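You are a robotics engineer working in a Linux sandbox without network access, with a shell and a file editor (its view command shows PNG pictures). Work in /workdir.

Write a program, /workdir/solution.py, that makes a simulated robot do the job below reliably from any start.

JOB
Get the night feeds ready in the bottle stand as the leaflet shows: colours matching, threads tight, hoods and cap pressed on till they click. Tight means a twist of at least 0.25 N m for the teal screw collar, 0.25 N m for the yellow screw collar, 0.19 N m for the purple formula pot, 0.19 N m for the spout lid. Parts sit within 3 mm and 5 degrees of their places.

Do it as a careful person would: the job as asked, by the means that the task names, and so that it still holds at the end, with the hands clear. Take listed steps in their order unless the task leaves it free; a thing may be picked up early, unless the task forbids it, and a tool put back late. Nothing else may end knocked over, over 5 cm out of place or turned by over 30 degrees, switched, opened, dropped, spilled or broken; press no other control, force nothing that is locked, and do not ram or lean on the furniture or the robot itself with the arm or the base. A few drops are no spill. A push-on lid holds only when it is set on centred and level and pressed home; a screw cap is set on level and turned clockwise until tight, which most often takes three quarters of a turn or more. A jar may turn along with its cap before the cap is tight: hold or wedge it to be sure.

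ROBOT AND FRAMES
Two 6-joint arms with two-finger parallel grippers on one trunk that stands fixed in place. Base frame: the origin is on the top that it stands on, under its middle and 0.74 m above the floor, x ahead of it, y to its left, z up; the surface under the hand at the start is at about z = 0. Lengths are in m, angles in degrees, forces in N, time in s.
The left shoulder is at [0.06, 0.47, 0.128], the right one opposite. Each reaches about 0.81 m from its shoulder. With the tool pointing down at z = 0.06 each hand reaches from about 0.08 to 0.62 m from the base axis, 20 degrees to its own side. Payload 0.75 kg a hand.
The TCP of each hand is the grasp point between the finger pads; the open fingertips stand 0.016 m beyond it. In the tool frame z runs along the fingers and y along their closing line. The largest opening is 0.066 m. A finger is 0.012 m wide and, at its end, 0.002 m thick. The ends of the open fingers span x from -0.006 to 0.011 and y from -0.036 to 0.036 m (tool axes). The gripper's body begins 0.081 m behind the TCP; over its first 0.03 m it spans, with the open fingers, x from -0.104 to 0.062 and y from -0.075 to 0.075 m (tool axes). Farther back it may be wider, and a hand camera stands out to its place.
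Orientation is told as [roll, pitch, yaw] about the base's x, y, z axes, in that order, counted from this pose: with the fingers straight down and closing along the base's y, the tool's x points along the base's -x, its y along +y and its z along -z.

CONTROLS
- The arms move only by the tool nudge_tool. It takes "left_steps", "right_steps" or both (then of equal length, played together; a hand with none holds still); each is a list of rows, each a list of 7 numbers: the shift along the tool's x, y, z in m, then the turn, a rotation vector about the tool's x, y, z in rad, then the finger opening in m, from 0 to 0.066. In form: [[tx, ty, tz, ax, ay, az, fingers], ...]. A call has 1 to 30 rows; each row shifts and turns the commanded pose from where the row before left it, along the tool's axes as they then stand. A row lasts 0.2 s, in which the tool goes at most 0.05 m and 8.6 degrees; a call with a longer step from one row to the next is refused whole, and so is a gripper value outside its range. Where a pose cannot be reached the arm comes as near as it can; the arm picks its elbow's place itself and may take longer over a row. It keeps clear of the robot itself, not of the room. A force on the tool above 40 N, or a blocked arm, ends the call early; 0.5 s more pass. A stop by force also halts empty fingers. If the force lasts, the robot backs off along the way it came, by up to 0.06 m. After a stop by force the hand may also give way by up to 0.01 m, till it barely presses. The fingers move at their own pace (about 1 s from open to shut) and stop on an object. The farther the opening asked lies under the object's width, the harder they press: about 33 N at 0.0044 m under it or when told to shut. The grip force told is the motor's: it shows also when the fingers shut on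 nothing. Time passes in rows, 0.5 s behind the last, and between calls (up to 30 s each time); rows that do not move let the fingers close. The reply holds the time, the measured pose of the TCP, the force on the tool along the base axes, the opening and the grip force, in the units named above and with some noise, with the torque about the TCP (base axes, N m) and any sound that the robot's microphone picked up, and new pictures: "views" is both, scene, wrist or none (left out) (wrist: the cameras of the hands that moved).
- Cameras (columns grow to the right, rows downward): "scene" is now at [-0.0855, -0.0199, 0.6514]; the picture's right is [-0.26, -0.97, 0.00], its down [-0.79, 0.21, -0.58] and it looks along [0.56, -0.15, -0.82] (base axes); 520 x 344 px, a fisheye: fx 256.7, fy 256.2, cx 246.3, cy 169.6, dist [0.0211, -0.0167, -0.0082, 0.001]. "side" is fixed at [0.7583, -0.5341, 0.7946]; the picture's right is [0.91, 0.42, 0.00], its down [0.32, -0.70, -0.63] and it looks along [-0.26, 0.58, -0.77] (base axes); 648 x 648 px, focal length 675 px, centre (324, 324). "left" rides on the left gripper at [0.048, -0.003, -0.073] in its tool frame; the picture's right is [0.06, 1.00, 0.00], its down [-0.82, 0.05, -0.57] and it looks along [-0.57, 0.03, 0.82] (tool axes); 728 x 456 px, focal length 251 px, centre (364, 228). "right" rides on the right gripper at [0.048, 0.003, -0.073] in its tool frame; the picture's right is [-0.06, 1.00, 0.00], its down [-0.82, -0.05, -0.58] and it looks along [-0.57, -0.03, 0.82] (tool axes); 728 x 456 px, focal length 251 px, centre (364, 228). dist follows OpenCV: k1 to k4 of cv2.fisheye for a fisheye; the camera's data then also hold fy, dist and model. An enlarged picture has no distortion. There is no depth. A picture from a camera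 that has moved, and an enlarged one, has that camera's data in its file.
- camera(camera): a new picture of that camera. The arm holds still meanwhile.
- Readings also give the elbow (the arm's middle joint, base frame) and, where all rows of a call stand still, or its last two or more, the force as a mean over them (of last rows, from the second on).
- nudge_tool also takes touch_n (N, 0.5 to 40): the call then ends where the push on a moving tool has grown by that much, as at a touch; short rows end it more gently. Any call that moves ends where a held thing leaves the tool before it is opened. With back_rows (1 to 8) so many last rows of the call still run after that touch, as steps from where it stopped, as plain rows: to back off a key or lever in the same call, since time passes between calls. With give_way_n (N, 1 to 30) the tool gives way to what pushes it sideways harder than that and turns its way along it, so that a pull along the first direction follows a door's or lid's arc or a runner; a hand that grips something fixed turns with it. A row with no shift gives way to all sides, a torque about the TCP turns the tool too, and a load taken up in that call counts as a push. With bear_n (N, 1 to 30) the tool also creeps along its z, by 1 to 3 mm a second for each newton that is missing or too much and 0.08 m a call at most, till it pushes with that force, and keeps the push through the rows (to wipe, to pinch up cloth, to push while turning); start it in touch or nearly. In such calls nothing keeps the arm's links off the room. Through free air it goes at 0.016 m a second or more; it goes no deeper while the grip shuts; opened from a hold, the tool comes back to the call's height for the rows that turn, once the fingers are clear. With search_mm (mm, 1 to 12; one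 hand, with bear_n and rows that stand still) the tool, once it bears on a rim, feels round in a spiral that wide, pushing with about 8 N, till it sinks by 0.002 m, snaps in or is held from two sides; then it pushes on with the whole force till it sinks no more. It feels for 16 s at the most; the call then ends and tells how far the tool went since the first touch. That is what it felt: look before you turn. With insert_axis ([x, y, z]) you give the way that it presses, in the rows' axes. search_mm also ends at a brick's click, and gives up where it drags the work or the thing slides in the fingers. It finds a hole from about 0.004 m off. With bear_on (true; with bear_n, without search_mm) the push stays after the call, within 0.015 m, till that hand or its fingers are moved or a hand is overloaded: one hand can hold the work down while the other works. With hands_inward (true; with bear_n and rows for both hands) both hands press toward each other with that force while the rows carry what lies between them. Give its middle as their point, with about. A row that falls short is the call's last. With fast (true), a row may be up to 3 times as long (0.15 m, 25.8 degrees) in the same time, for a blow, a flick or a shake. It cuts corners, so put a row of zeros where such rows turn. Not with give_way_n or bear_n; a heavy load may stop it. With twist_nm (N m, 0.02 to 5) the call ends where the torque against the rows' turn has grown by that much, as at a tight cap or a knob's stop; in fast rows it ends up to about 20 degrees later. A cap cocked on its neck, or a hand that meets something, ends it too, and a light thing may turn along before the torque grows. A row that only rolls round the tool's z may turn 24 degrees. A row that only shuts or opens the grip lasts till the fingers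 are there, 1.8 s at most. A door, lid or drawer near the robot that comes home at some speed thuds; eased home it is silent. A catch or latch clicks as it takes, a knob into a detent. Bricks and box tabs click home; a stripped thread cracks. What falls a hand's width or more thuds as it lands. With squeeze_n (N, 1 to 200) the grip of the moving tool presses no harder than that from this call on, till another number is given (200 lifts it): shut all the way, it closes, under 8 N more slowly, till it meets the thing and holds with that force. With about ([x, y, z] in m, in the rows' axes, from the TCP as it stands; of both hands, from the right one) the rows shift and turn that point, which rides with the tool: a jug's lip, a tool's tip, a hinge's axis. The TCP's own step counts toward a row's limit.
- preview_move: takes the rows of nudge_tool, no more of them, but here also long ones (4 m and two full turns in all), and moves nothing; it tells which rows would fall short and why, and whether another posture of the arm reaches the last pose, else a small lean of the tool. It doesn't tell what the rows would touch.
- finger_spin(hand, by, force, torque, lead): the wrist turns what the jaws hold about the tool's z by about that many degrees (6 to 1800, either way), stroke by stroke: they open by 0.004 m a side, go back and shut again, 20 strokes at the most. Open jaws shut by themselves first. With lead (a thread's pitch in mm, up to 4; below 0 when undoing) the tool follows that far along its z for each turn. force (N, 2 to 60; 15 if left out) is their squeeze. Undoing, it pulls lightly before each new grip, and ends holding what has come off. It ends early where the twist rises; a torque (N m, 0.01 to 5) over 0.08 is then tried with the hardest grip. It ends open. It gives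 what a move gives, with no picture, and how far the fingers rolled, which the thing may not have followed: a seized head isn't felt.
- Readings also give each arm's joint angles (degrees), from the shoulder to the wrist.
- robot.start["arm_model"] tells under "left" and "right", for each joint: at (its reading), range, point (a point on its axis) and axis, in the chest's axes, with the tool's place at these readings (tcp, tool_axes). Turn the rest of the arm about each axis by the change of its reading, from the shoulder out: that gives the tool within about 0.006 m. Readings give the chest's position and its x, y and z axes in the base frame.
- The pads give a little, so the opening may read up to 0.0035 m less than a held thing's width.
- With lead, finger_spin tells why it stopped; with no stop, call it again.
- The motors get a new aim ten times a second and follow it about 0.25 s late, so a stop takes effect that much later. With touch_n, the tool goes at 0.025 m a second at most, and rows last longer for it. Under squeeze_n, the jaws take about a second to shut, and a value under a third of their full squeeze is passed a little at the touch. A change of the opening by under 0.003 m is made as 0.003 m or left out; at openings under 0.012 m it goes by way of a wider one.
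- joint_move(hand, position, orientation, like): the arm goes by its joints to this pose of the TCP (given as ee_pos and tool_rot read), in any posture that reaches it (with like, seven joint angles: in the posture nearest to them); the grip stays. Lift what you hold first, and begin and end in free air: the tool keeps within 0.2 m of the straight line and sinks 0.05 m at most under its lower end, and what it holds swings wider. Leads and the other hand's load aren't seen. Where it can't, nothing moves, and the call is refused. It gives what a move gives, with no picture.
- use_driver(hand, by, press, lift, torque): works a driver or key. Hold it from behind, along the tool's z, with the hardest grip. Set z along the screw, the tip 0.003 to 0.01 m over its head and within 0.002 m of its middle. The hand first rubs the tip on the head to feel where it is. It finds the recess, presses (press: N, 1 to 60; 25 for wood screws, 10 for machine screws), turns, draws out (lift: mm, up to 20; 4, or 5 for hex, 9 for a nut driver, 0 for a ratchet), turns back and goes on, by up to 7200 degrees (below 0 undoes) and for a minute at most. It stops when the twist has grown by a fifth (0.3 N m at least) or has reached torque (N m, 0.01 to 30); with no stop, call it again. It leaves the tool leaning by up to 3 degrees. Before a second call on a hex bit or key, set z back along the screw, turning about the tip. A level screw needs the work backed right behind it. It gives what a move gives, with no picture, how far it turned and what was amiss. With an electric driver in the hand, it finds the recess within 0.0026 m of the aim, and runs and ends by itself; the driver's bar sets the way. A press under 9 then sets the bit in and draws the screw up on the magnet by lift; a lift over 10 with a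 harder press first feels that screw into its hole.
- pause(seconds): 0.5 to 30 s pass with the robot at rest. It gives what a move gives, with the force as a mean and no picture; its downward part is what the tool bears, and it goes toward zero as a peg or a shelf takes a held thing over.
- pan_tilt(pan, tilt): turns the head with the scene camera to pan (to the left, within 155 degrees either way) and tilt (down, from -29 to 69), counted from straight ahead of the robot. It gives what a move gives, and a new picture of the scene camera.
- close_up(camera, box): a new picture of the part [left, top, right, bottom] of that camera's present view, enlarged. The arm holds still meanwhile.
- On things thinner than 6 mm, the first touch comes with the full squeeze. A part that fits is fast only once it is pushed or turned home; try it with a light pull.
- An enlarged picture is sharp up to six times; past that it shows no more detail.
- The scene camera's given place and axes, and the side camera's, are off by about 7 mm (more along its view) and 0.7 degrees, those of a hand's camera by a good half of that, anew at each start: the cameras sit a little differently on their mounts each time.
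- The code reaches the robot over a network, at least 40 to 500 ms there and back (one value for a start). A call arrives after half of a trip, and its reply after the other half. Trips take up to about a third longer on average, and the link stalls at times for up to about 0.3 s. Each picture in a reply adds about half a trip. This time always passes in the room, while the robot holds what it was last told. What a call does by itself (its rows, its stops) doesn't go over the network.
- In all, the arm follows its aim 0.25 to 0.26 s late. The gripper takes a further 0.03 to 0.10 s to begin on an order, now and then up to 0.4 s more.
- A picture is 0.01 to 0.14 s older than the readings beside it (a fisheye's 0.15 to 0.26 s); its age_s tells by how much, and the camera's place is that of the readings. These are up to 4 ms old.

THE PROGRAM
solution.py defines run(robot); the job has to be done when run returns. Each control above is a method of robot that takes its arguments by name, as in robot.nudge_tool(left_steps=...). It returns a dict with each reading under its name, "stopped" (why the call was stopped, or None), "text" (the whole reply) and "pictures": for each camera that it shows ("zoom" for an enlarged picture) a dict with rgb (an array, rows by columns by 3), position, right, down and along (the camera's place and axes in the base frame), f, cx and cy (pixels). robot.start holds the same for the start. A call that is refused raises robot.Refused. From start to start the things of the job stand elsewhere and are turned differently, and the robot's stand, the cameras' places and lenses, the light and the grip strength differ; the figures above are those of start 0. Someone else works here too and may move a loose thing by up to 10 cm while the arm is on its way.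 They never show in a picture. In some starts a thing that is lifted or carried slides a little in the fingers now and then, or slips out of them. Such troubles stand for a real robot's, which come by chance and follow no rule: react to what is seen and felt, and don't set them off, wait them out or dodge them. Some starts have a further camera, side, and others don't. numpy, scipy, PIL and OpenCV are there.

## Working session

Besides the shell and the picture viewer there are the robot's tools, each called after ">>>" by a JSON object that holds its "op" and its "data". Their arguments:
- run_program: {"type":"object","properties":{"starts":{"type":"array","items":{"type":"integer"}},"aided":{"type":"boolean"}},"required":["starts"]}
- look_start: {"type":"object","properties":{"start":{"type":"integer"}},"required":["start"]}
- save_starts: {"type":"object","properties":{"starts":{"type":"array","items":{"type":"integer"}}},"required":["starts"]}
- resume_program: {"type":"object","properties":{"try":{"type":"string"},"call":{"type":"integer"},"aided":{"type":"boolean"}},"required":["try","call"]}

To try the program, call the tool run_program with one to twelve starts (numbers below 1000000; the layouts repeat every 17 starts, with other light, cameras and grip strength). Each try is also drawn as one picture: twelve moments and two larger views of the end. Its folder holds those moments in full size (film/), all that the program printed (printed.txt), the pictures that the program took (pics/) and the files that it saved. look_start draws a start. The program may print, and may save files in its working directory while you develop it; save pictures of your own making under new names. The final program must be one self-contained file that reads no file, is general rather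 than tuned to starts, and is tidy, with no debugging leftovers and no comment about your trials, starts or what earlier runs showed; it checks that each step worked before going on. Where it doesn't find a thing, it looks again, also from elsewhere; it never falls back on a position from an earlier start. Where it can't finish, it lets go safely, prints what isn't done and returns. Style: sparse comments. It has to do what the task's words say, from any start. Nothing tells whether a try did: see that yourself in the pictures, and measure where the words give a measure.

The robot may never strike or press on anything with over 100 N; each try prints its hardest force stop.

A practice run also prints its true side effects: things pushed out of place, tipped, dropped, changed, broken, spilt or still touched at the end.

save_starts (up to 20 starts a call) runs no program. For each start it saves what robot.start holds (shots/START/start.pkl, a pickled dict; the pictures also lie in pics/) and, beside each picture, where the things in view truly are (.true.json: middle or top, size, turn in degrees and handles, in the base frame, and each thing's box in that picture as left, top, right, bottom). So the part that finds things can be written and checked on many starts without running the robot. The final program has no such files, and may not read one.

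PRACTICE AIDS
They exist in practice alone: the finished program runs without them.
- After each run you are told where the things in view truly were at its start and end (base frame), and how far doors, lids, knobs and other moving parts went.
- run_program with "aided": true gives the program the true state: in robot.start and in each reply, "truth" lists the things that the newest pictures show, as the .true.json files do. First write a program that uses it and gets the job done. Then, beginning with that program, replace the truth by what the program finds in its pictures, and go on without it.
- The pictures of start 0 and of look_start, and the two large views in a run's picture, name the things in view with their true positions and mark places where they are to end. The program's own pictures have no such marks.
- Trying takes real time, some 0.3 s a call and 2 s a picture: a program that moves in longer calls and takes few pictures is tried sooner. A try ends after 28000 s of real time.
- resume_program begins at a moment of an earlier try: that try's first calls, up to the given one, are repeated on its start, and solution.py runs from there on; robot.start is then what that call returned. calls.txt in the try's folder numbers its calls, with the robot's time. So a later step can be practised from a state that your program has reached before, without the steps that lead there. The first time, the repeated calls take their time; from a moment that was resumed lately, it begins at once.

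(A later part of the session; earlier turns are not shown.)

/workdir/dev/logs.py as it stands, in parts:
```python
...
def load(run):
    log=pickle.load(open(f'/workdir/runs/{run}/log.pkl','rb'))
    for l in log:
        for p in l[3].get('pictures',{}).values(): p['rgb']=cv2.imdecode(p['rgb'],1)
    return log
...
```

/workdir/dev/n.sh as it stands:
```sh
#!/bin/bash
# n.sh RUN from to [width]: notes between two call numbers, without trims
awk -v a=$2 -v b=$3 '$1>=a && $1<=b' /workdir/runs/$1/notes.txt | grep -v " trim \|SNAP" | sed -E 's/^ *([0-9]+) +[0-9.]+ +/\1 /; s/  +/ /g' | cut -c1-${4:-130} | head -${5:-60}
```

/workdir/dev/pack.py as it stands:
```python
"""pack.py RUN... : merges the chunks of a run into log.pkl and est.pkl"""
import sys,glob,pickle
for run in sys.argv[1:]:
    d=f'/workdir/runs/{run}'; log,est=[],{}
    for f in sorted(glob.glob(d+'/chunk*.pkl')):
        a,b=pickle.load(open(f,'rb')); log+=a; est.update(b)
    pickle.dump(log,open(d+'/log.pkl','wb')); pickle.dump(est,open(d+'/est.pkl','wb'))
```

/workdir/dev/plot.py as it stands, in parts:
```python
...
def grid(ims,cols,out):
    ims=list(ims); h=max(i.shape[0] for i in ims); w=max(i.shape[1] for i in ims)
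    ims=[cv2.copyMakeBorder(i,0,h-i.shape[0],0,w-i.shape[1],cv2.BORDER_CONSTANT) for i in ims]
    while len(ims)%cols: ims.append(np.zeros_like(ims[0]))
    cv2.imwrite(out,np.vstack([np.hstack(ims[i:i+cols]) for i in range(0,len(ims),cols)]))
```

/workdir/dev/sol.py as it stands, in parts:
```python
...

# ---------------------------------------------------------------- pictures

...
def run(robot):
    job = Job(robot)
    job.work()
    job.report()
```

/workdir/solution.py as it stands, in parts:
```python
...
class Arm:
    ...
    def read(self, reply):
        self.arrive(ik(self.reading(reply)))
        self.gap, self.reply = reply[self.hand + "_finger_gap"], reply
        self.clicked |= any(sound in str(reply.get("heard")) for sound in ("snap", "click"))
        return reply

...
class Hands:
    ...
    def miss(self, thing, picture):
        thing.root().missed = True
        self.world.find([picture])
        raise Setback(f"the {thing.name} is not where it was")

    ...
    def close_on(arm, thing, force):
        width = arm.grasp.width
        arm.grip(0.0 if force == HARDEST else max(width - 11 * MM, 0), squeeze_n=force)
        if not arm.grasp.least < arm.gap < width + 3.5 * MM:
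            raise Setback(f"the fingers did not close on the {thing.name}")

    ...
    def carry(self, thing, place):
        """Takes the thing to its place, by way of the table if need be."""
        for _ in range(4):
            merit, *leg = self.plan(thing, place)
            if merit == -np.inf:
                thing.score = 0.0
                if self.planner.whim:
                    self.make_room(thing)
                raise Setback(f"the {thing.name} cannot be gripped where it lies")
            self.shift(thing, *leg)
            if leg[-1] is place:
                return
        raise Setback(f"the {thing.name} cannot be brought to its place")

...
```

>>> {"op": "run_program", "data": {"starts": [170,171,172,173,175,176,177,178,180,182], "aided": true}}

```text
start 170: the program ran to its end; ended at 1204 s after 510 calls; force stops 0; side effects: none; picture: runs/044_start170/film.png
truly, at the start (base frame, m): bottle stand middle [0.509, 0.038, 0.018], turned 88.0 degrees; teal feeding bottle middle [0.453, -0.326, 0.054], turned 90.0 degrees; vent tube middle [0.609, -0.247, 0.045], turned 0.0 degrees; silicone teat middle [0.531, -0.247, 0.024], turned 0.0 degrees; yellow feeding bottle middle [0.369, -0.22, 0.05], turned -65.0 degrees; vent tube middle [0.627, -0.145, 0.021], turned 16.0 degrees; silicone teat middle [0.458, -0.191, 0.024], turned -10.0 degrees; pink formula pot middle [0.57, -0.327, 0.025], turned 90.0 degrees; teal screw collar middle [0.606, 0.25, 0.014], turned 0.0 degrees; teal bottle hood middle [0.45, 0.25, 0.031], turned 0.0 degrees; yellow screw collar middle [0.606, 0.33, 0.014], turned 0.0 degrees; yellow bottle hood middle [0.45, 0.33, 0.031], turned 0.0 degrees; purple formula pot middle [0.458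, 0.41, 0.029], turned 90.0 degrees; spout lid middle [0.567, 0.41, 0.023], turned 90.0 degrees; spout cap middle [0.528, 0.29, 0.012], turned 0.0 degrees; night feed leaflet middle [0.177, 0.04, 0.133], turned 87.0 degrees
truly, at the end (base frame, m): 
partial drop test:

start 171: the program ran to its end; ended at 1327 s after 557 calls; force stops 0; side effects: none; picture: runs/044_start171/film.png
truly, at the start (base frame, m): bottle stand middle [0.508, 0.05, 0.018], turned 90.0 degrees; teal feeding bottle middle [0.45, -0.31, 0.054], turned 90.0 degrees; vent tube middle [0.606, -0.23, 0.045], turned 0.0 degrees; silicone teat middle [0.528, -0.23, 0.024], turned 0.0 degrees; yellow feeding bottle middle [0.373, -0.228, 0.05], turned -98.0 degrees; vent tube middle [0.579, -0.161, 0.017], turned -166.0 degrees; silicone teat middle [0.505, -0.149, 0.024], turned 64.0 degrees; pink formula pot middle [0.567, -0.31, 0.025], turned 90.0 degrees; teal screw collar middle [0.579, 0.247, 0.014], turned 0.0 degrees; teal bottle hood middle [0.423, 0.248, 0.031], turned 0.0 degrees; yellow screw collar middle [0.58, 0.327, 0.014], turned 0.0 degrees; yellow bottle hood middle [0.424, 0.328, 0.031], turned 0.0 degrees; purple formula pot middle [0.432, 0.408, 0.029], turned 90.0 degrees; spout lid middle [0.541, 0.407, 0.023], turned 90.0 degrees; spout cap middle [0.501, 0.288, 0.012], turned 0.0 degrees; night feed leaflet middle [0.188, -0.007, 0.133], turned 89.0 degrees
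truly, at the end (base frame, m): 
partial drop test: FAILED white lid

start 172: the program ran to its end; ended at 1011 s after 481 calls; force stops 0; side effects: none; picture: runs/044_start172/film.png
truly, at the start (base frame, m): bottle stand middle [0.508, 0.05, 0.018], turned 90.0 degrees; teal feeding bottle middle [0.45, -0.31, 0.054], turned 90.0 degrees; vent tube middle [0.631, -0.182, 0.015], turned 79.0 degrees; silicone teat middle [0.528, -0.23, 0.024], turned 0.0 degrees; yellow feeding bottle middle [0.437, -0.204, 0.054], turned -104.0 degrees; vent tube middle [0.435, -0.122, 0.02], turned 72.0 degrees; silicone teat middle [0.528, -0.15, 0.024], turned 0.0 degrees; pink formula pot middle [0.567, -0.31, 0.025], turned 90.0 degrees; teal screw collar middle [0.606, 0.255, 0.014], turned 1.0 degrees; teal bottle hood middle [0.45, 0.251, 0.031], turned 1.0 degrees; yellow screw collar middle [0.604, 0.335, 0.014], turned 1.0 degrees; yellow bottle hood middle [0.448, 0.331, 0.031], turned 1.0 degrees; purple formula pot middle [0.454, 0.411, 0.029], turned 91.0 degrees; spout lid middle [0.563, 0.414, 0.023], turned 91.0 degrees; spout cap middle [0.527, 0.293, 0.012], turned 1.0 degrees; night feed leaflet middle [0.173, -0.006, 0.133], turned 91.0 degrees
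truly, at the end (base frame, m): bottle stand middle [0.508, 0.05, 0.018], turned 90.0 degrees; teal feeding bottle middle [0.508, -0.035, 0.062], turned 114.0 degrees; vent tube middle [0.567, -0.148, 0.04], turned 131.0 degrees; silicone teat middle [0.508, -0.035, 0.134], turned 20.0 degrees; yellow feeding bottle middle [0.507, 0.135, 0.062], turned -115.0 degrees; vent tube middle [0.508, -0.035, 0.085], turned 154.0 degrees; silicone teat middle [0.379, -0.211, 0.02], turned 95.0 degrees; pink formula pot middle [0.568, -0.31, 0.025], turned 90.0 degrees; teal screw collar middle [0.363, 0.25, 0.01], turned -68.0 degrees; teal bottle hood middle [0.38, 0.011, 0.027], turned 9.0 degrees; yellow screw collar middle [0.382, 0.19, 0.01], turned -91.0 degrees; yellow bottle hood middle [0.448, 0.331, 0.031], turned 1.0 degrees; purple formula pot middle [0.454, 0.411, 0.029], turned 91.0 degrees; spout lid middle [0.382, 0.131, 0.019], turned 58.0 degrees; spout cap middle [0.401, -0.089, 0.008], turned -113.0 degrees; green toddler t-shirt middle [0.501, -0.52, 0.022], its own corners (two of the hem, then the upper outer ends) [[0.455, -0.464, 0.016], [0.487, -0.467, 0.001], [0.472, -0.523, 0.001], [0.604, -0.466, 0.001]], the middle of its top edge [0.516, -0.554, 0.004], 23% lying open
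partial drop test: Not done: vent for the yellow bottle, teat for the yellow bottle.

start 173: the program ran to its end; ended at 1639 s after 803 calls; force stops 0; side effects: none; picture: runs/044_start173/film.png
truly, at the start (base frame, m): bottle stand middle [0.509, 0.051, 0.018], turned 92.0 degrees; teal feeding bottle middle [0.45, -0.31, 0.054], turned 90.0 degrees; vent tube middle [0.606, -0.23, 0.045], turned 0.0 degrees; silicone teat middle [0.528, -0.23, 0.024], turned 0.0 degrees; yellow feeding bottle middle [0.45, -0.23, 0.054], turned 130.0 degrees; vent tube middle [0.568, -0.164, 0.017], turned -169.0 degrees; silicone teat middle [0.435, -0.139, 0.024], turned 5.0 degrees; pink formula pot middle [0.567, -0.31, 0.025], turned 90.0 degrees; teal screw collar middle [0.606, 0.25, 0.014], turned 0.0 degrees; teal bottle hood middle [0.45, 0.25, 0.031], turned 0.0 degrees; yellow screw collar middle [0.606, 0.33, 0.014], turned 0.0 degrees; yellow bottle hood middle [0.45, 0.33, 0.031], turned 0.0 degrees; purple formula pot middle [0.458, 0.41, 0.029], turned 90.0 degrees; spout lid middle [0.567, 0.41, 0.023], turned 90.0 degrees; spout cap middle [0.528, 0.29, 0.012], turned 0.0 degrees; night feed leaflet middle [0.18, 0.047, 0.133], turned 84.0 degrees
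truly, at the end (base frame, m): bottle stand middle [0.509, 0.051, 0.018], turned 92.0 degrees; teal feeding bottle middle [0.511, -0.034, 0.062], turned 112.0 degrees; vent tube middle [0.505, 0.136, 0.085], turned -39.0 degrees; silicone teat middle [0.511, -0.034, 0.134], turned -33.0 degrees; yellow feeding bottle middle [0.505, 0.135, 0.062], turned -138.0 degrees; vent tube middle [0.511, -0.033, 0.085], turned 118.0 degrees; silicone teat middle [0.504, 0.135, 0.134], turned 56.0 degrees; pink formula pot middle [0.568, -0.306, 0.025], turned 89.0 degrees; teal screw collar middle [0.357, 0.243, 0.01], turned -6.0 degrees; teal bottle hood middle [0.415, 0.167, 0.027], turned -46.0 degrees; yellow screw collar middle [0.374, -0.001, 0.01], turned -35.0 degrees; yellow bottle hood middle [0.347, 0.116, 0.029], turned -18.0 degrees; purple formula pot middle [0.356, 0.304, 0.025], turned 54.0 degrees; spout lid middle [0.417, 0.083, 0.019], turned 92.0 degrees; spout cap middle [0.528, 0.291, 0.012], turned 0.0 degrees; green toddler t-shirt middle [0.501, -0.52, 0.022], its own corners (two of the hem, then the upper outer ends) [[0.455, -0.464, 0.016], [0.487, -0.467, 0.001], [0.472, -0.523, 0.001], [0.604, -0.466, 0.001]], the middle of its top edge [0.516, -0.554, 0.004], 23% lying open
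partial drop test: FAILED yellow hood FAILED orange cap

start 175: the program ran to its end; ended at 1210 s after 606 calls; force stops 0; side effects: none; picture: runs/044_start175/film.png
truly, at the start (base frame, m): bottle stand middle [0.533, 0.04, 0.018], turned 97.0 degrees; teal feeding bottle middle [0.434, -0.337, 0.054], turned 94.0 degrees; vent tube middle [0.574, -0.257, 0.045], turned -177.0 degrees; silicone teat middle [0.506, -0.252, 0.024], turned 4.0 degrees; yellow feeding bottle middle [0.428, -0.257, 0.054], turned 134.0 degrees; vent tube middle [0.434, -0.16, 0.018], turned 93.0 degrees; silicone teat middle [0.5, -0.172, 0.024], turned 4.0 degrees; pink formula pot middle [0.551, -0.328, 0.025], turned 94.0 degrees; teal screw collar middle [0.606, 0.25, 0.014], turned 0.0 degrees; teal bottle hood middle [0.45, 0.25, 0.031], turned 0.0 degrees; yellow screw collar middle [0.606, 0.33, 0.014], turned 0.0 degrees; yellow bottle hood middle [0.45, 0.33, 0.031], turned 0.0 degrees; purple formula pot middle [0.458, 0.41, 0.029], turned 90.0 degrees; spout lid middle [0.567, 0.41, 0.023], turned 90.0 degrees; spout cap middle [0.528, 0.29, 0.012], turned 0.0 degrees; night feed leaflet middle [0.182, 0.044, 0.133], turned 96.0 degrees
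truly, at the end (base frame, m): bottle stand middle [0.533, 0.04, 0.018], turned 97.0 degrees; teal feeding bottle middle [0.543, -0.045, 0.062], turned -74.0 degrees; vent tube middle [0.522, 0.123, 0.085], turned 111.0 degrees; silicone teat middle [0.522, 0.123, 0.134], turned 99.0 degrees; yellow feeding bottle middle [0.522, 0.123, 0.062], turned 64.0 degrees; vent tube middle [0.543, -0.044, 0.085], turned 163.0 degrees; silicone teat middle [0.543, -0.044, 0.134], turned 49.0 degrees; pink formula pot middle [0.551, -0.328, 0.025], turned 94.0 degrees; teal screw collar middle [0.606, 0.25, 0.014], turned 0.0 degrees; teal bottle hood middle [0.369, -0.106, 0.027], turned -64.0 degrees; yellow screw collar middle [0.52, 0.381, 0.014], turned -3.0 degrees; yellow bottle hood middle [0.45, 0.33, 0.031], turned 0.0 degrees; purple formula pot middle [0.458, 0.41, 0.029], turned 90.0 degrees; spout lid middle [0.387, 0.002, 0.019], turned 85.0 degrees; spout cap middle [0.383, 0.113, 0.008], turned -55.0 degrees; green toddler t-shirt middle [0.501, -0.52, 0.022], its own corners (two of the hem, then the upper outer ends) [[0.455, -0.464, 0.016], [0.487, -0.467, 0.001], [0.472, -0.523, 0.001], [0.604, -0.466, 0.001]], the middle of its top edge [0.516, -0.554, 0.004], 23% lying open
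partial drop test:

start 176: the program ran to its end; ended at 1665 s after 851 calls; force stops 0; side effects: none; picture: runs/044_start176/film.png
truly, at the start (base frame, m): bottle stand middle [0.515, 0.041, 0.018], turned 96.0 degrees; teal feeding bottle middle [0.442, -0.34, 0.054], turned 90.0 degrees; vent tube middle [0.598, -0.261, 0.045], turned 0.0 degrees; silicone teat middle [0.52, -0.261, 0.024], turned 0.0 degrees; yellow feeding bottle middle [0.43, -0.171, 0.054], turned -17.0 degrees; vent tube middle [0.374, -0.298, 0.018], turned -119.0 degrees; silicone teat middle [0.548, -0.174, 0.024], turned -73.0 degrees; pink formula pot middle [0.559, -0.341, 0.025], turned 90.0 degrees; teal screw collar middle [0.606, 0.25, 0.014], turned 0.0 degrees; teal bottle hood middle [0.45, 0.25, 0.031], turned 0.0 degrees; yellow screw collar middle [0.606, 0.33, 0.014], turned 0.0 degrees; yellow bottle hood middle [0.45, 0.33, 0.031], turned 0.0 degrees; purple formula pot middle [0.458, 0.41, 0.029], turned 90.0 degrees; spout lid middle [0.567, 0.41, 0.023], turned 90.0 degrees; spout cap middle [0.528, 0.29, 0.012], turned 0.0 degrees; night feed leaflet middle [0.171, -0.027, 0.133], turned 91.0 degrees
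truly, at the end (base frame, m): bottle stand middle [0.515, 0.041, 0.018], turned 96.0 degrees; teal feeding bottle middle [0.524, -0.044, 0.062], turned 76.0 degrees; vent tube middle [0.524, -0.043, 0.085], turned 23.0 degrees; silicone teat middle [0.508, 0.125, 0.134], turned 108.0 degrees; yellow feeding bottle middle [0.507, 0.126, 0.062], turned 120.0 degrees; vent tube middle [0.507, 0.126, 0.085], turned 153.0 degrees; silicone teat middle [0.524, -0.044, 0.134], turned -31.0 degrees; pink formula pot middle [0.559, -0.341, 0.025], turned 90.0 degrees; teal screw collar middle [0.608, 0.248, 0.014], turned 1.0 degrees; teal bottle hood middle [0.295, -0.192, 0.027], turned -135.0 degrees; yellow screw collar middle [0.387, 0.204, 0.015], turned 37.0 degrees; yellow bottle hood middle [0.451, 0.332, 0.031], turned 7.0 degrees; purple formula pot middle [0.489, 0.407, 0.029], turned 91.0 degrees; spout lid middle [0.403, -0.098, 0.019], turned -104.0 degrees; spout cap middle [0.384, 0.026, 0.008], turned -169.0 degrees; green toddler t-shirt middle [0.501, -0.52, 0.022], its own corners (two of the hem, then the upper outer ends) [[0.455, -0.464, 0.016], [0.487, -0.467, 0.001], [0.472, -0.523, 0.001], [0.604, -0.466, 0.001]], the middle of its top edge [0.516, -0.554, 0.004], 23% lying open
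partial drop test: FAILED teal hood

start 177: the program ran to its end; ended at 1082 s after 404 calls; force stops 0; side effects: none; picture: runs/044_start177/film.png
truly, at the start (base frame, m): bottle stand middle [0.508, 0.05, 0.018], turned 90.0 degrees; teal feeding bottle middle [0.41, -0.308, 0.054], turned 79.0 degrees; vent tube middle [0.583, -0.204, 0.017], turned -112.0 degrees; silicone teat middle [0.501, -0.244, 0.024], turned -11.0 degrees; yellow feeding bottle middle [0.424, -0.23, 0.054], turned 119.0 degrees; vent tube middle [0.59, -0.122, 0.016], turned -31.0 degrees; silicone teat middle [0.468, -0.137, 0.024], turned 158.0 degrees; pink formula pot middle [0.525, -0.33, 0.025], turned 79.0 degrees; teal screw collar middle [0.606, 0.25, 0.014], turned 0.0 degrees; teal bottle hood middle [0.45, 0.25, 0.031], turned 0.0 degrees; yellow screw collar middle [0.606, 0.33, 0.014], turned 0.0 degrees; yellow bottle hood middle [0.45, 0.33, 0.031], turned 0.0 degrees; purple formula pot middle [0.458, 0.41, 0.029], turned 90.0 degrees; spout lid middle [0.567, 0.41, 0.023], turned 90.0 degrees; spout cap middle [0.528, 0.29, 0.012], turned 0.0 degrees; green toddler t-shirt middle [0.501, -0.52, 0.022], its own corners (two of the hem, then the upper outer ends) [[0.455, -0.464, 0.016], [0.487, -0.467, 0.001], [0.472, -0.523, 0.001], [0.604, -0.466, 0.001]], the middle of its top edge [0.516, -0.554, 0.004], 23% lying open
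truly, at the end (base frame, m): bottle stand middle [0.508, 0.05, 0.018], turned 90.0 degrees; teal feeding bottle middle [0.509, -0.036, 0.062], turned 100.0 degrees; vent tube middle [0.509, -0.036, 0.085], turned 159.0 degrees; silicone teat middle [0.509, -0.035, 0.134], turned 8.0 degrees; yellow feeding bottle middle [0.509, 0.135, 0.062], turned 107.0 degrees; vent tube middle [0.576, -0.151, 0.045], turned -29.0 degrees; silicone teat middle [0.473, -0.138, 0.024], turned 157.0 degrees; pink formula pot middle [0.526, -0.331, 0.025], turned 78.0 degrees; teal screw collar middle [0.377, 0.121, 0.01], turned 24.0 degrees; teal bottle hood middle [0.504, 0.195, 0.038], turned -62.0 degrees; yellow screw collar middle [0.606, 0.33, 0.014], turned 0.0 degrees; yellow bottle hood middle [0.45, 0.33, 0.031], turned 0.0 degrees; purple formula pot middle [0.458, 0.41, 0.029], turned 90.0 degrees; spout lid middle [0.567, 0.41, 0.023], turned 90.0 degrees; spout cap middle [0.377, 0.001, 0.008], turned 20.0 degrees; green toddler t-shirt middle [0.501, -0.52, 0.022], its own corners (two of the hem, then the upper outer ends) [[0.455, -0.464, 0.016], [0.487, -0.467, 0.001], [0.472, -0.523, 0.001], [0.604, -0.466, 0.001]], the middle of its top edge [0.516, -0.554, 0.004], 23% lying open
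partial drop test: FAILED teal hood Not done: vent for the yellow bottle, teat for the yellow bottle.

start 178: the program ran to its end; ended at 1160 s after 577 calls; force stops 0; side effects: none; picture: runs/044_start178/film.png
truly, at the start (base frame, m): bottle stand middle [0.516, 0.048, 0.018], turned 89.0 degrees; teal feeding bottle middle [0.45, -0.31, 0.054], turned 90.0 degrees; vent tube middle [0.566, -0.237, 0.017], turned 176.0 degrees; silicone teat middle [0.505, -0.212, 0.024], turned -73.0 degrees; yellow feeding bottle middle [0.369, -0.198, 0.05], turned -16.0 degrees; vent tube middle [0.617, -0.086, 0.015], turned 11.0 degrees; silicone teat middle [0.487, -0.143, 0.024], turned 171.0 degrees; pink formula pot middle [0.567, -0.31, 0.025], turned 90.0 degrees; teal screw collar middle [0.606, 0.25, 0.014], turned 0.0 degrees; teal bottle hood middle [0.45, 0.25, 0.031], turned 0.0 degrees; yellow screw collar middle [0.606, 0.33, 0.014], turned 0.0 degrees; yellow bottle hood middle [0.45, 0.33, 0.031], turned 0.0 degrees; purple formula pot middle [0.458, 0.41, 0.029], turned 90.0 degrees; spout lid middle [0.567, 0.41, 0.023], turned 90.0 degrees; spout cap middle [0.528, 0.29, 0.012], turned 0.0 degrees; night feed leaflet middle [0.186, -0.012, 0.133], turned 83.0 degrees
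truly, at the end (base frame, m): 
partial drop test:

start 180: the program ran to its end; ended at 1349 s after 630 calls; force stops 0; side effects: none; picture: runs/044_start180/film.png
truly, at the start (base frame, m): bottle stand middle [0.508, 0.05, 0.018], turned 90.0 degrees; teal feeding bottle middle [0.457, -0.345, 0.054], turned 91.0 degrees; vent tube middle [0.463, -0.16, 0.015], turned 171.0 degrees; silicone teat middle [0.534, -0.263, 0.024], turned 1.0 degrees; yellow feeding bottle middle [0.369, -0.212, 0.05], turned -11.0 degrees; vent tube middle [0.595, -0.147, 0.015], turned 144.0 degrees; silicone teat middle [0.532, -0.183, 0.024], turned 1.0 degrees; pink formula pot middle [0.574, -0.342, 0.025], turned 91.0 degrees; teal screw collar middle [0.602, 0.252, 0.014], turned 2.0 degrees; teal bottle hood middle [0.446, 0.247, 0.031], turned 2.0 degrees; yellow screw collar middle [0.599, 0.331, 0.014], turned 2.0 degrees; yellow bottle hood middle [0.444, 0.327, 0.031], turned 2.0 degrees; purple formula pot middle [0.449, 0.407, 0.029], turned 92.0 degrees; spout lid middle [0.558, 0.41, 0.023], turned 92.0 degrees; spout cap middle [0.523, 0.289, 0.012], turned 2.0 degrees; night feed leaflet middle [0.179, 0.028, 0.133], turned 89.0 degrees
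truly, at the end (base frame, m): bottle stand middle [0.508, 0.05, 0.018], turned 90.0 degrees; teal feeding bottle middle [0.508, -0.036, 0.062], turned 120.0 degrees; vent tube middle [0.507, -0.036, 0.085], turned 118.0 degrees; silicone teat middle [0.506, 0.136, 0.134], turned -176.0 degrees; yellow feeding bottle middle [0.507, 0.135, 0.062], turned -96.0 degrees; vent tube middle [0.507, 0.135, 0.085], turned 61.0 degrees; silicone teat middle [0.507, -0.036, 0.134], turned -33.0 degrees; pink formula pot middle [0.574, -0.342, 0.025], turned 91.0 degrees; teal screw collar middle [0.432, 0.165, 0.012], turned 89.0 degrees; teal bottle hood middle [0.351, 0.303, 0.027], turned 41.0 degrees; yellow screw collar middle [0.351, 0.225, 0.01], turned -18.0 degrees; yellow bottle hood middle [0.374, 0.003, 0.027], turned -131.0 degrees; purple formula pot middle [0.449, 0.407, 0.029], turned 92.0 degrees; spout lid middle [0.372, 0.124, 0.019], turned -16.0 degrees; spout cap middle [0.395, -0.114, 0.008], turned -55.0 degrees; green toddler t-shirt middle [0.501, -0.52, 0.022], its own corners (two of the hem, then the upper outer ends) [[0.455, -0.464, 0.016], [0.487, -0.467, 0.001], [0.472, -0.523, 0.001], [0.604, -0.466, 0.001]], the middle of its top edge [0.516, -0.554, 0.004], 23% lying open
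partial drop test:

start 182: the program ran to its end; ended at 2440 s after 1254 calls; force stops 0; side effects: none; picture: runs/044_start182/film.png
truly, at the start (base frame, m): bottle stand middle [0.508, 0.05, 0.018], turned 90.0 degrees; teal feeding bottle middle [0.427, -0.321, 0.054], turned 93.0 degrees; vent tube middle [0.523, -0.152, 0.018], turned -103.0 degrees; silicone teat middle [0.501, -0.238, 0.024], turned 3.0 degrees; yellow feeding bottle middle [0.409, -0.07, 0.05], turned -146.0 degrees; vent tube middle [0.597, -0.238, 0.017], turned -25.0 degrees; silicone teat middle [0.617, -0.055, 0.02], turned -50.0 degrees; pink formula pot middle [0.544, -0.316, 0.025], turned 93.0 degrees; teal screw collar middle [0.584, 0.256, 0.014], turned 1.0 degrees; teal bottle hood middle [0.428, 0.254, 0.031], turned 1.0 degrees; yellow screw collar middle [0.583, 0.336, 0.014], turned 1.0 degrees; yellow bottle hood middle [0.427, 0.334, 0.031], turned 1.0 degrees; purple formula pot middle [0.434, 0.414, 0.029], turned 91.0 degrees; spout lid middle [0.543, 0.415, 0.023], turned 91.0 degrees; spout cap middle [0.505, 0.295, 0.012], turned 1.0 degrees; night feed leaflet middle [0.174, 0.093, 0.133], turned 85.0 degrees
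truly, at the end (base frame, m): 
partial drop test: FAILED white lid Not done: teat for the yellow bottle.
```

```bash
cd /workdir; cp dev/final_043.py solution.py; cd dev; grep -c " DROP " ../runs/044_*/notes.txt | cut -d: -f2 | paste -sd' '; for r in 171 172 173 176 177 182; do echo "== $r"; grep -h "SETBACK\| DROP " ../runs/044_start$r/notes.txt | grep -v DROPPED | sed -E 's/^ *([0-9]+) +[0-9.]+ +/\1 /; s/SETBACK \([^)]*\) (the )?//; s/\.[0-9]//g; s/is not where it was/NW/; s/cannot be gripped where it lies/NOGRIP/; s/fingers did not close on the/NOCLOSE/; s/(blue|cream|white|orange) //' | cut -c1-50 | awk '{k=$0; sub(/^[0-9]+ /,"",k); if(k!=p) printf "%s; ",$0; else printf "+ "; p=k}'; echo; done
```

```text
7 9 6 6 7 7 5 7 8 8
== 171
51 DROP teal bottle [473 -192 73] 1; 98 DROP yellow bottle [389 -217 35] 1; 176 DROP vent [612 -209 69] 1; 227 DROP vent [608 -233 52] 76; 272 DROP teat [517 -123 93] 1; 308 teat NW; 325 DROP teat [570 -185 39] 1; 397 DROP cap [400 239 102] 4; 440 DROP teal hood [431 239 32] 1; 481 DROP lid [481 275 100] 36; 492 SETBACK (np.str_('lid'),) the lid NW; 507 SETBACK (np.str_('lid'),) the NOCLOSE lid; + 539 SETBACK (np.str_('lid'),) the left arm stopped; 549 SETBACK (np.str_('lid'),) the lid NW; 
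== 172
101 DROP vent [389 -127 58] 80; 152 DROP vent [507 -170 104] 75; 182 vent NOGRIP; 190 vent NW; + + + 233 DROP teat [528 -187 82] 0; 283 DROP teal hood [440 245 36] 5; 331 DROP lid [475 236 54] 1; 371 SETBACK (np.str_('cap'),) the cap NOGRIP; 389 DROP teal collar [589 260 35] 1; 420 SETBACK (np.str_('cap'),) the cap NOGRIP; + 
== 173
100 DROP vent [576 -106 144] 0; 125 NOCLOSE vent; + 192 DROP vent [372 -219 104] 74; 235 DROP teat [530 -111 120] 0; 342 DROP yellow collar [454 203 82] 0; 409 DROP yellow hood [453 327 43] 2; 465 SETBACK (np.str_('hood'),) not upright; 482 SETBACK (np.str_('hood'),) the yellow hood has; 521 SETBACK (np.str_('hood'),) the yellow hood NW; + 631 SETBACK (np.str_('hood'),) the yellow hood doe; 641 SETBACK (np.str_('cap'),) the cap NOGRIP; 658 DROP teal collar [598 252 38] 1; 688 SETBACK (np.str_('cap'),) the cap NOGRIP; 728 SETBACK (np.str_('cap'),) the teal hood has tu; 769 SETBACK (np.str_('cap'),) the cap NOGRIP; + 
== 176
50 DROP teal bottle [457 -320 63] 1; 121 DROP yellow bottle [421 -160 39] 1; 239 DROP teat [542 -170 47] 1; 284 DROP teat [516 -257 45] 2; 336 DROP teal hood [413 150 57] 1; 376 SETBACK (np.str_('hood'),) the teal hood has t; + 492 SETBACK (np.str_('hood'),) the teal hood NOGRI; + 512 SETBACK (np.str_('hood'),) the teal hood NW; 552 DROP cap [435 176 61] 1; 624 SETBACK (np.str_('cap'),) the cap does not go ; 669 DROP lid [554 345 91] 2; 705 SETBACK (np.str_('lid'),) the lid NOGRIP; 762 SETBACK (np.str_('lid'),) the yellow collar ha; 
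== 177
92 DROP vent [518 -239 92] 75; 134 vent has turned in the fingers; 147 vent NW; + 173 right arm stopped in row 1 (right hand): the h; 184 vent NW; + 214 DROP teat [518 -179 118] 1; 265 DROP teal hood [415 125 52] 2; 276 SETBACK (np.str_('hood'),) the teal hood NW; + + + + 327 DROP cap [493 264 48] 0; 370 DROP teal collar [447 230 102] 1; 
== 182
51 DROP teal bottle [445 -322 36] 1; 154 DROP vent [555 -167 59] 58; 202 DROP vent [373 -131 122] 70; 293 vent does not go down; 341 DROP teat [516 -237 42] 1; 391 DROP teat [582 -100 97] 1; 435 right arm stopped in row 6 (right hand): the h; 451 teat NOGRIP; + + + 510 DROP yellow hood [446 321 59] 1; 594 SETBACK (np.str_('hood'),) the yellow hood doe; 713 SETBACK (np.str_('hood'),) the yellow hood has; 848 SETBACK (np.str_('hood'),) the yellow hood doe; 907 SETBACK (np.str_('hood'),) the yellow hood has; 1070 DROP cap [465 210 99] 0; 1150 DROP lid [484 246 102] 0; 1179 SETBACK (np.str_('lid'),) the NOCLOSE lid; + + 1227 SETBACK (np.str_('lid'),) the left arm stoppe; 1244 SETBACK (np.str_('lid'),) the NOCLOSE lid; 
```

```bash
cd /workdir/dev; for r in 171 172 173 176 177 182; do python pack.py 044_start$r; done; f(){ ./n.sh $1 $2 $3 ${4:-120} 200 | grep -v "glide\|RECOV\|MEM\|stroke" | sed -E 's/ \| (bottle|ring).*//' | uniq -f1; echo; }; f 044_start172 166 192 170| tail -9;  f 044_start177 134 186 170 | tail -14; f 044_start171 497 507; f 044_start182 445 451 200
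```

```text
178 look teat s0.59/105 t0.1 true[379, -211, 20] err[0.7 10.8 -0.7] T0 y95 
180 look teat s0.70/148 t0.0 true[379, -211, 20] err[0.3 11.6 -0.1] T0 y95 
182 look teat s0.77/96 t0.0 true[379, -211, 20] err[-0.2 11.3 -0.2] T0 y95 
182 SETBACK ('yellow', 'vent') the blue vent cannot be gripped where it lies
187 bottle UNSEEN s0.83/49 t0.0 true[507, 135, 62] err[-3.0 9.9 0.1] T0 y-115 | vent s0.84/70 t68.4 true[567, -148, 40] err[22.0 4.7 -22.2] T138 y131
187 PLAN blue vent right 75 w23 17.0
190 look vent UNSEEN s0.20/129 t68.4 true[567, -148, 40] err[22.0 4.7 -22.1] T138 y131
190 SETBACK ('yellow', 'vent') the blue vent is not where it was

157 SETBACK ('yellow', 'vent') the blue vent is not where it was
163 bottle UNSEEN s0.81/30 t0.1 true[509, 135, 62] err[2.1 -1.2 0.0] T0 y107 | vent s0.84/67 t87.7 true[565, -161, 45] err[29.5 -7.3 -23.6] T172 y-17
163 PLAN blue vent right 65 w23 flip 18.0
166 look vent s0.59/99 t87.5 true[565, -161, 45] err[29.8 -7.3 -24.7] T172 y-17
168 look vent s0.61/111 t87.8 true[565, -161, 45] err[31.9 -7.9 -27.5] T172 y-17
171 look vent UNSEEN s0.54/121 t87.8 true[565, -161, 45] err[32.0 -7.8 -27.6] T172 y-17
173 TEXT stopped in row 1 (right hand): the held thing left the tool; the commanded pose is now the measured one ['stopped in row 1 (right hand): the held thing left the 
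173 SETBACK ('yellow', 'vent') the right arm stopped in row 1 (right hand): the held thing left the tool
174 grip 0.043 {} 0.0425 0.1
180 bottle UNSEEN s0.81/30 t0.1 true[509, 135, 62] err[1.9 -1.2 -0.0] T0 y107 | vent UNSEEN s0.33/37 t87.8 true[576, -151, 45] err[20.9 -17.8 -27.6] T158 y-29
180 PLAN blue vent right 80 w23 18.0
184 look vent UNSEEN s0.22/118 t87.8 true[576, -151, 45] err[20.9 -17.8 -27.5] T158 y-29
184 SETBACK ('yellow', 'vent') the blue vent is not where it was

498 lid UNSEEN s0.75/65 t5.7 [540.4 237.8 35.8]
498 PLAN white lid left 50 w21 flip 6.0
502 look lid s0.74/95 t6.0 [540.8 237.9 35.5] 
504 look lid s0.73/100 t5.6 [541.0 238.1 35.2] 
506 look lid s0.59/118 t5.9 [540.9 237.9 35.2] 
507 grip 0.009800000000000003 {'squeeze_n': 25} 0.0098 0.8
507 SETBACK (np.str_('lid'),) the fingers did not close on the white lid

451 bottle UNSEEN s0.00/8 t0.2 true[509, 136, 62] err[18.3 -12.2 0.1] T0 y-127 | teat s0.82/38 t110.7 true[649, -145, 11] err[30.3 -6.7 -14.5] T114 y-144
451 PLAN cream teat left 0 w31 -inf
451 SETBACK ('yellow', 'teat') the cream teat cannot be gripped where it lies
```

```bash
cd /workdir/dev; cat > raw2.py <<'E'
"""raw2.py RUN call.. [RUN call..]: small pictures of these calls"""
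import sys,pickle,cv2
from plot import grid
ims=[]
for n in sys.argv[1:]:
    if 'start' in n: run=n; log={l[0]:l for l in pickle.load(open(f'/workdir/runs/{n}/log.pkl','rb')) if 'refused' not in l[3] and l[3]['pictures']}; continue
    k=max(i for i in log if i<=int(n)); (d,)=log[k][3]['pictures'].values(); im=cv2.imdecode(d['rgb'],1)[...,::-1]; im=im[:270,164:564] if im.shape[1]==728 else cv2.resize(im,(400,400))[65:335]; im=im.copy(); cv2.putText(im,f'{run[-3:]}@{k}',(5,20),0,.6,(255,255,255),2); ims.append(im)
grid(ims,3,'m.png')
E
python raw2.py 044_start172 190 044_start177 168 276 044_start171 502 044_start182 451 1176
```

```text
(no output)
```

View /workdir/dev/m.png

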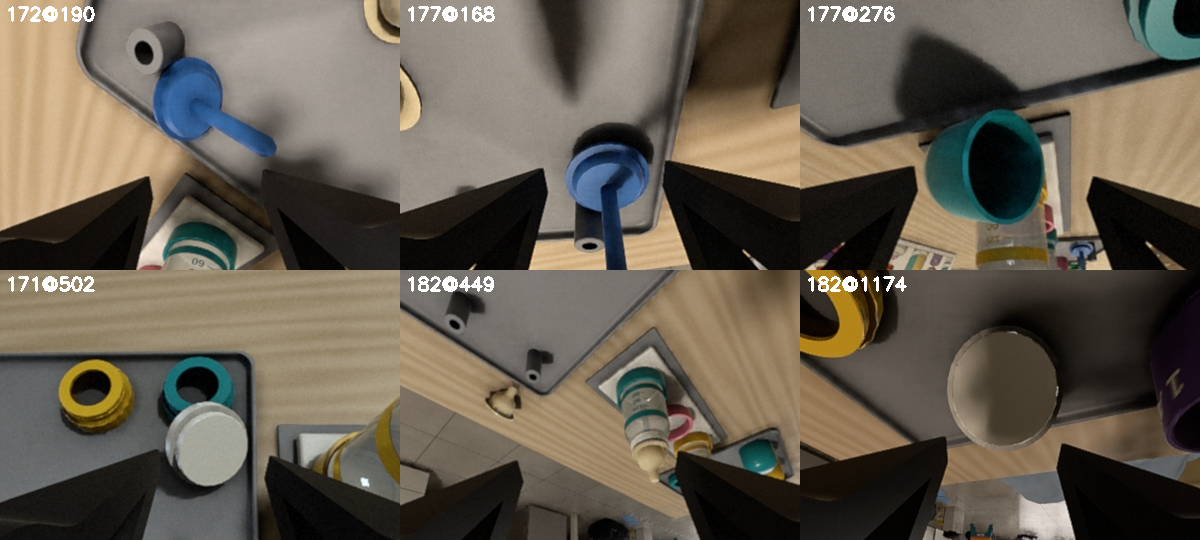

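```bash
cd /workdir/dev; f(){ ./n.sh $1 $2 $3 ${4:-120} 300 | grep -v "glide\|RECOV\|MEM\|stroke" | sed -E 's/ \| (bottle|ring).*//; s/ y-?[0-9]+ ?$//; s/look hood //; s/\(np.str_.*,\) //; s/true//' | uniq -f1; echo; }; f 044_start176 343 400; f 044_start173 416 482
```

```text
355 hood s0.83/19 t86.1 [467, 280, 33] err[2.4 0.5 0.1] T110
355 PLAN teal hood left 150 w56 stop -4.0
358 s0.50/76 t93.2 [467, 280, 33] err[2.1 0.9 2.1] T110 y-70 MISSED white lid
360 UNSEEN s0.39/133 t93.3 [467, 280, 33] err[2.1 1.4 1.9] T110 y-70 MISSED white lid
362 UNSEEN s0.39/155 t93.3 [467, 280, 33] err[2.1 1.4 1.9] T110 y-70 MISSED white lid
363 grip 0.045 {'squeeze_n': 13} 0.0535 10.8
365 UNSEEN s0.32/113 t93.4 [467, 282, 60] err[2.0 0.7 2.6] T108 y-69 MISSED white lid
369 UNSEEN s0.30/117 t90.7 [363, 214, 53] err[-5.2 -12.4 3.1] T116 y131 MISSED white lid
372 UNSEEN s0.32/139 t89.8 [364, 215, 30] err[-5.1 -13.4 4.1] T117 y131 MISSED white lid
376 UNSEEN s0.46/124 t89.3 [367, 210, 29] err[-4.1 -12.2 2.6] T111 y139 MISSED white lid
376 SETBACK the teal hood has turned in the fingers
380 s0.53/124 t91.4 [387, 30, 59] err[-6.1 -23.8 -2.2] T88 y159 MISSED white lid
383 s0.56/130 t90.5 [386, 25, 34] err[-6.3 -22.4 -2.5] T89 y157 MISSED white lid
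386 s0.59/131 t90.0 [386, 23, 28] err[-5.3 -21.8 -2.0] T89 y157 MISSED white lid
388 s0.59/153 t91.4 [386, 23, 27] err[-5.4 -20.6 -1.0] T90 y156 MISSED white lid
390 s0.69/114 t88.3 [386, 23, 27] err[-7.4 -19.1 -0.2] T90 y156 MISSED white lid
396 hood UNSEEN s0.55/103 t88.3 [386, 23, 27] err[-7.5 -19.1 -0.2] T90
396 PLAN teal hood right 50 w56 19.0
399 s0.59/116 t80.9 [386, 23, 27] err[-6.5 -15.6 1.3] T90

436 hood s0.84/67 t74.4 [453, 353, 42] err[0.0 -9.9 -0.1] T46
436 PLAN yellow hood left 40 w56 21.0
439 s0.60/126 t73.3 [453, 353, 42] err[1.5 -10.6 -3.0] T46
441 s0.54/156 t69.7 [453, 353, 42] err[1.7 -10.7 -3.5] T46
444 UNSEEN s0.38/174 t69.8 [453, 353, 42] err[1.8 -10.6 -3.6] T46
446 grip 0.045 {'squeeze_n': 13} 0.0534 10.8
448 UNSEEN s0.35/153 t69.6 [453, 352, 72] err[0.3 -8.9 -4.0] T42
451 s0.46/162 t13.7 [376, 129, 50] err[0.7 -6.2 7.1] T110
455 s0.46/152 t2.6 [376, 125, 29] err[1.0 -8.6 3.6] T95
459 UNSEEN s0.43/159 t0.5 [379, 127, 28] err[1.1 -8.9 2.5] T90
461 s0.46/143 t6.3 [379, 127, 28] err[1.3 -13.3 0.2] T90
463 UNSEEN s0.34/178 t6.3 [388, 134, 29] err[-7.7 -20.3 -0.8] T109
465 UNSEEN s0.59/120 t6.3 [383, 136, 29] err[-2.7 -22.3 -0.8] T110
465 SETBACK not upright
471 hood UNSEEN s0.52/42 t6.3 [383, 136, 29] err[-2.7 -22.3 -0.8] T110
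471 PLAN yellow hood left 30 w56 26.0
474 s0.55/138 t16.5 [383, 136, 29] err[0.5 -16.7 0.3] T110
476 s0.49/166 t21.5 [383, 136, 29] err[0.7 -15.6 1.7] T110
479 UNSEEN s0.52/167 t21.5 [383, 136, 29] err[0.7 -15.6 1.7] T110
480 grip 0.045 {'squeeze_n': 13} 0.0541 9.7
482 UNSEEN s0.58/136 t21.8 [382, 137, 59] err[-1.1 -13.9 1.2] T110
482 SETBACK the yellow hood has turned in the fingers
```

```bash
cd /workdir && cmp solution.py dev/final_043.py && echo same && wc -l solution.py && python3 -c "import ast;ast.parse(open('solution.py').read())" && grep -nE "open\(|pickle|truth|imwrite|\.save\(|start [0-9]|run [0-9]" solution.py | head
```

```text
same
2156 solution.py
```

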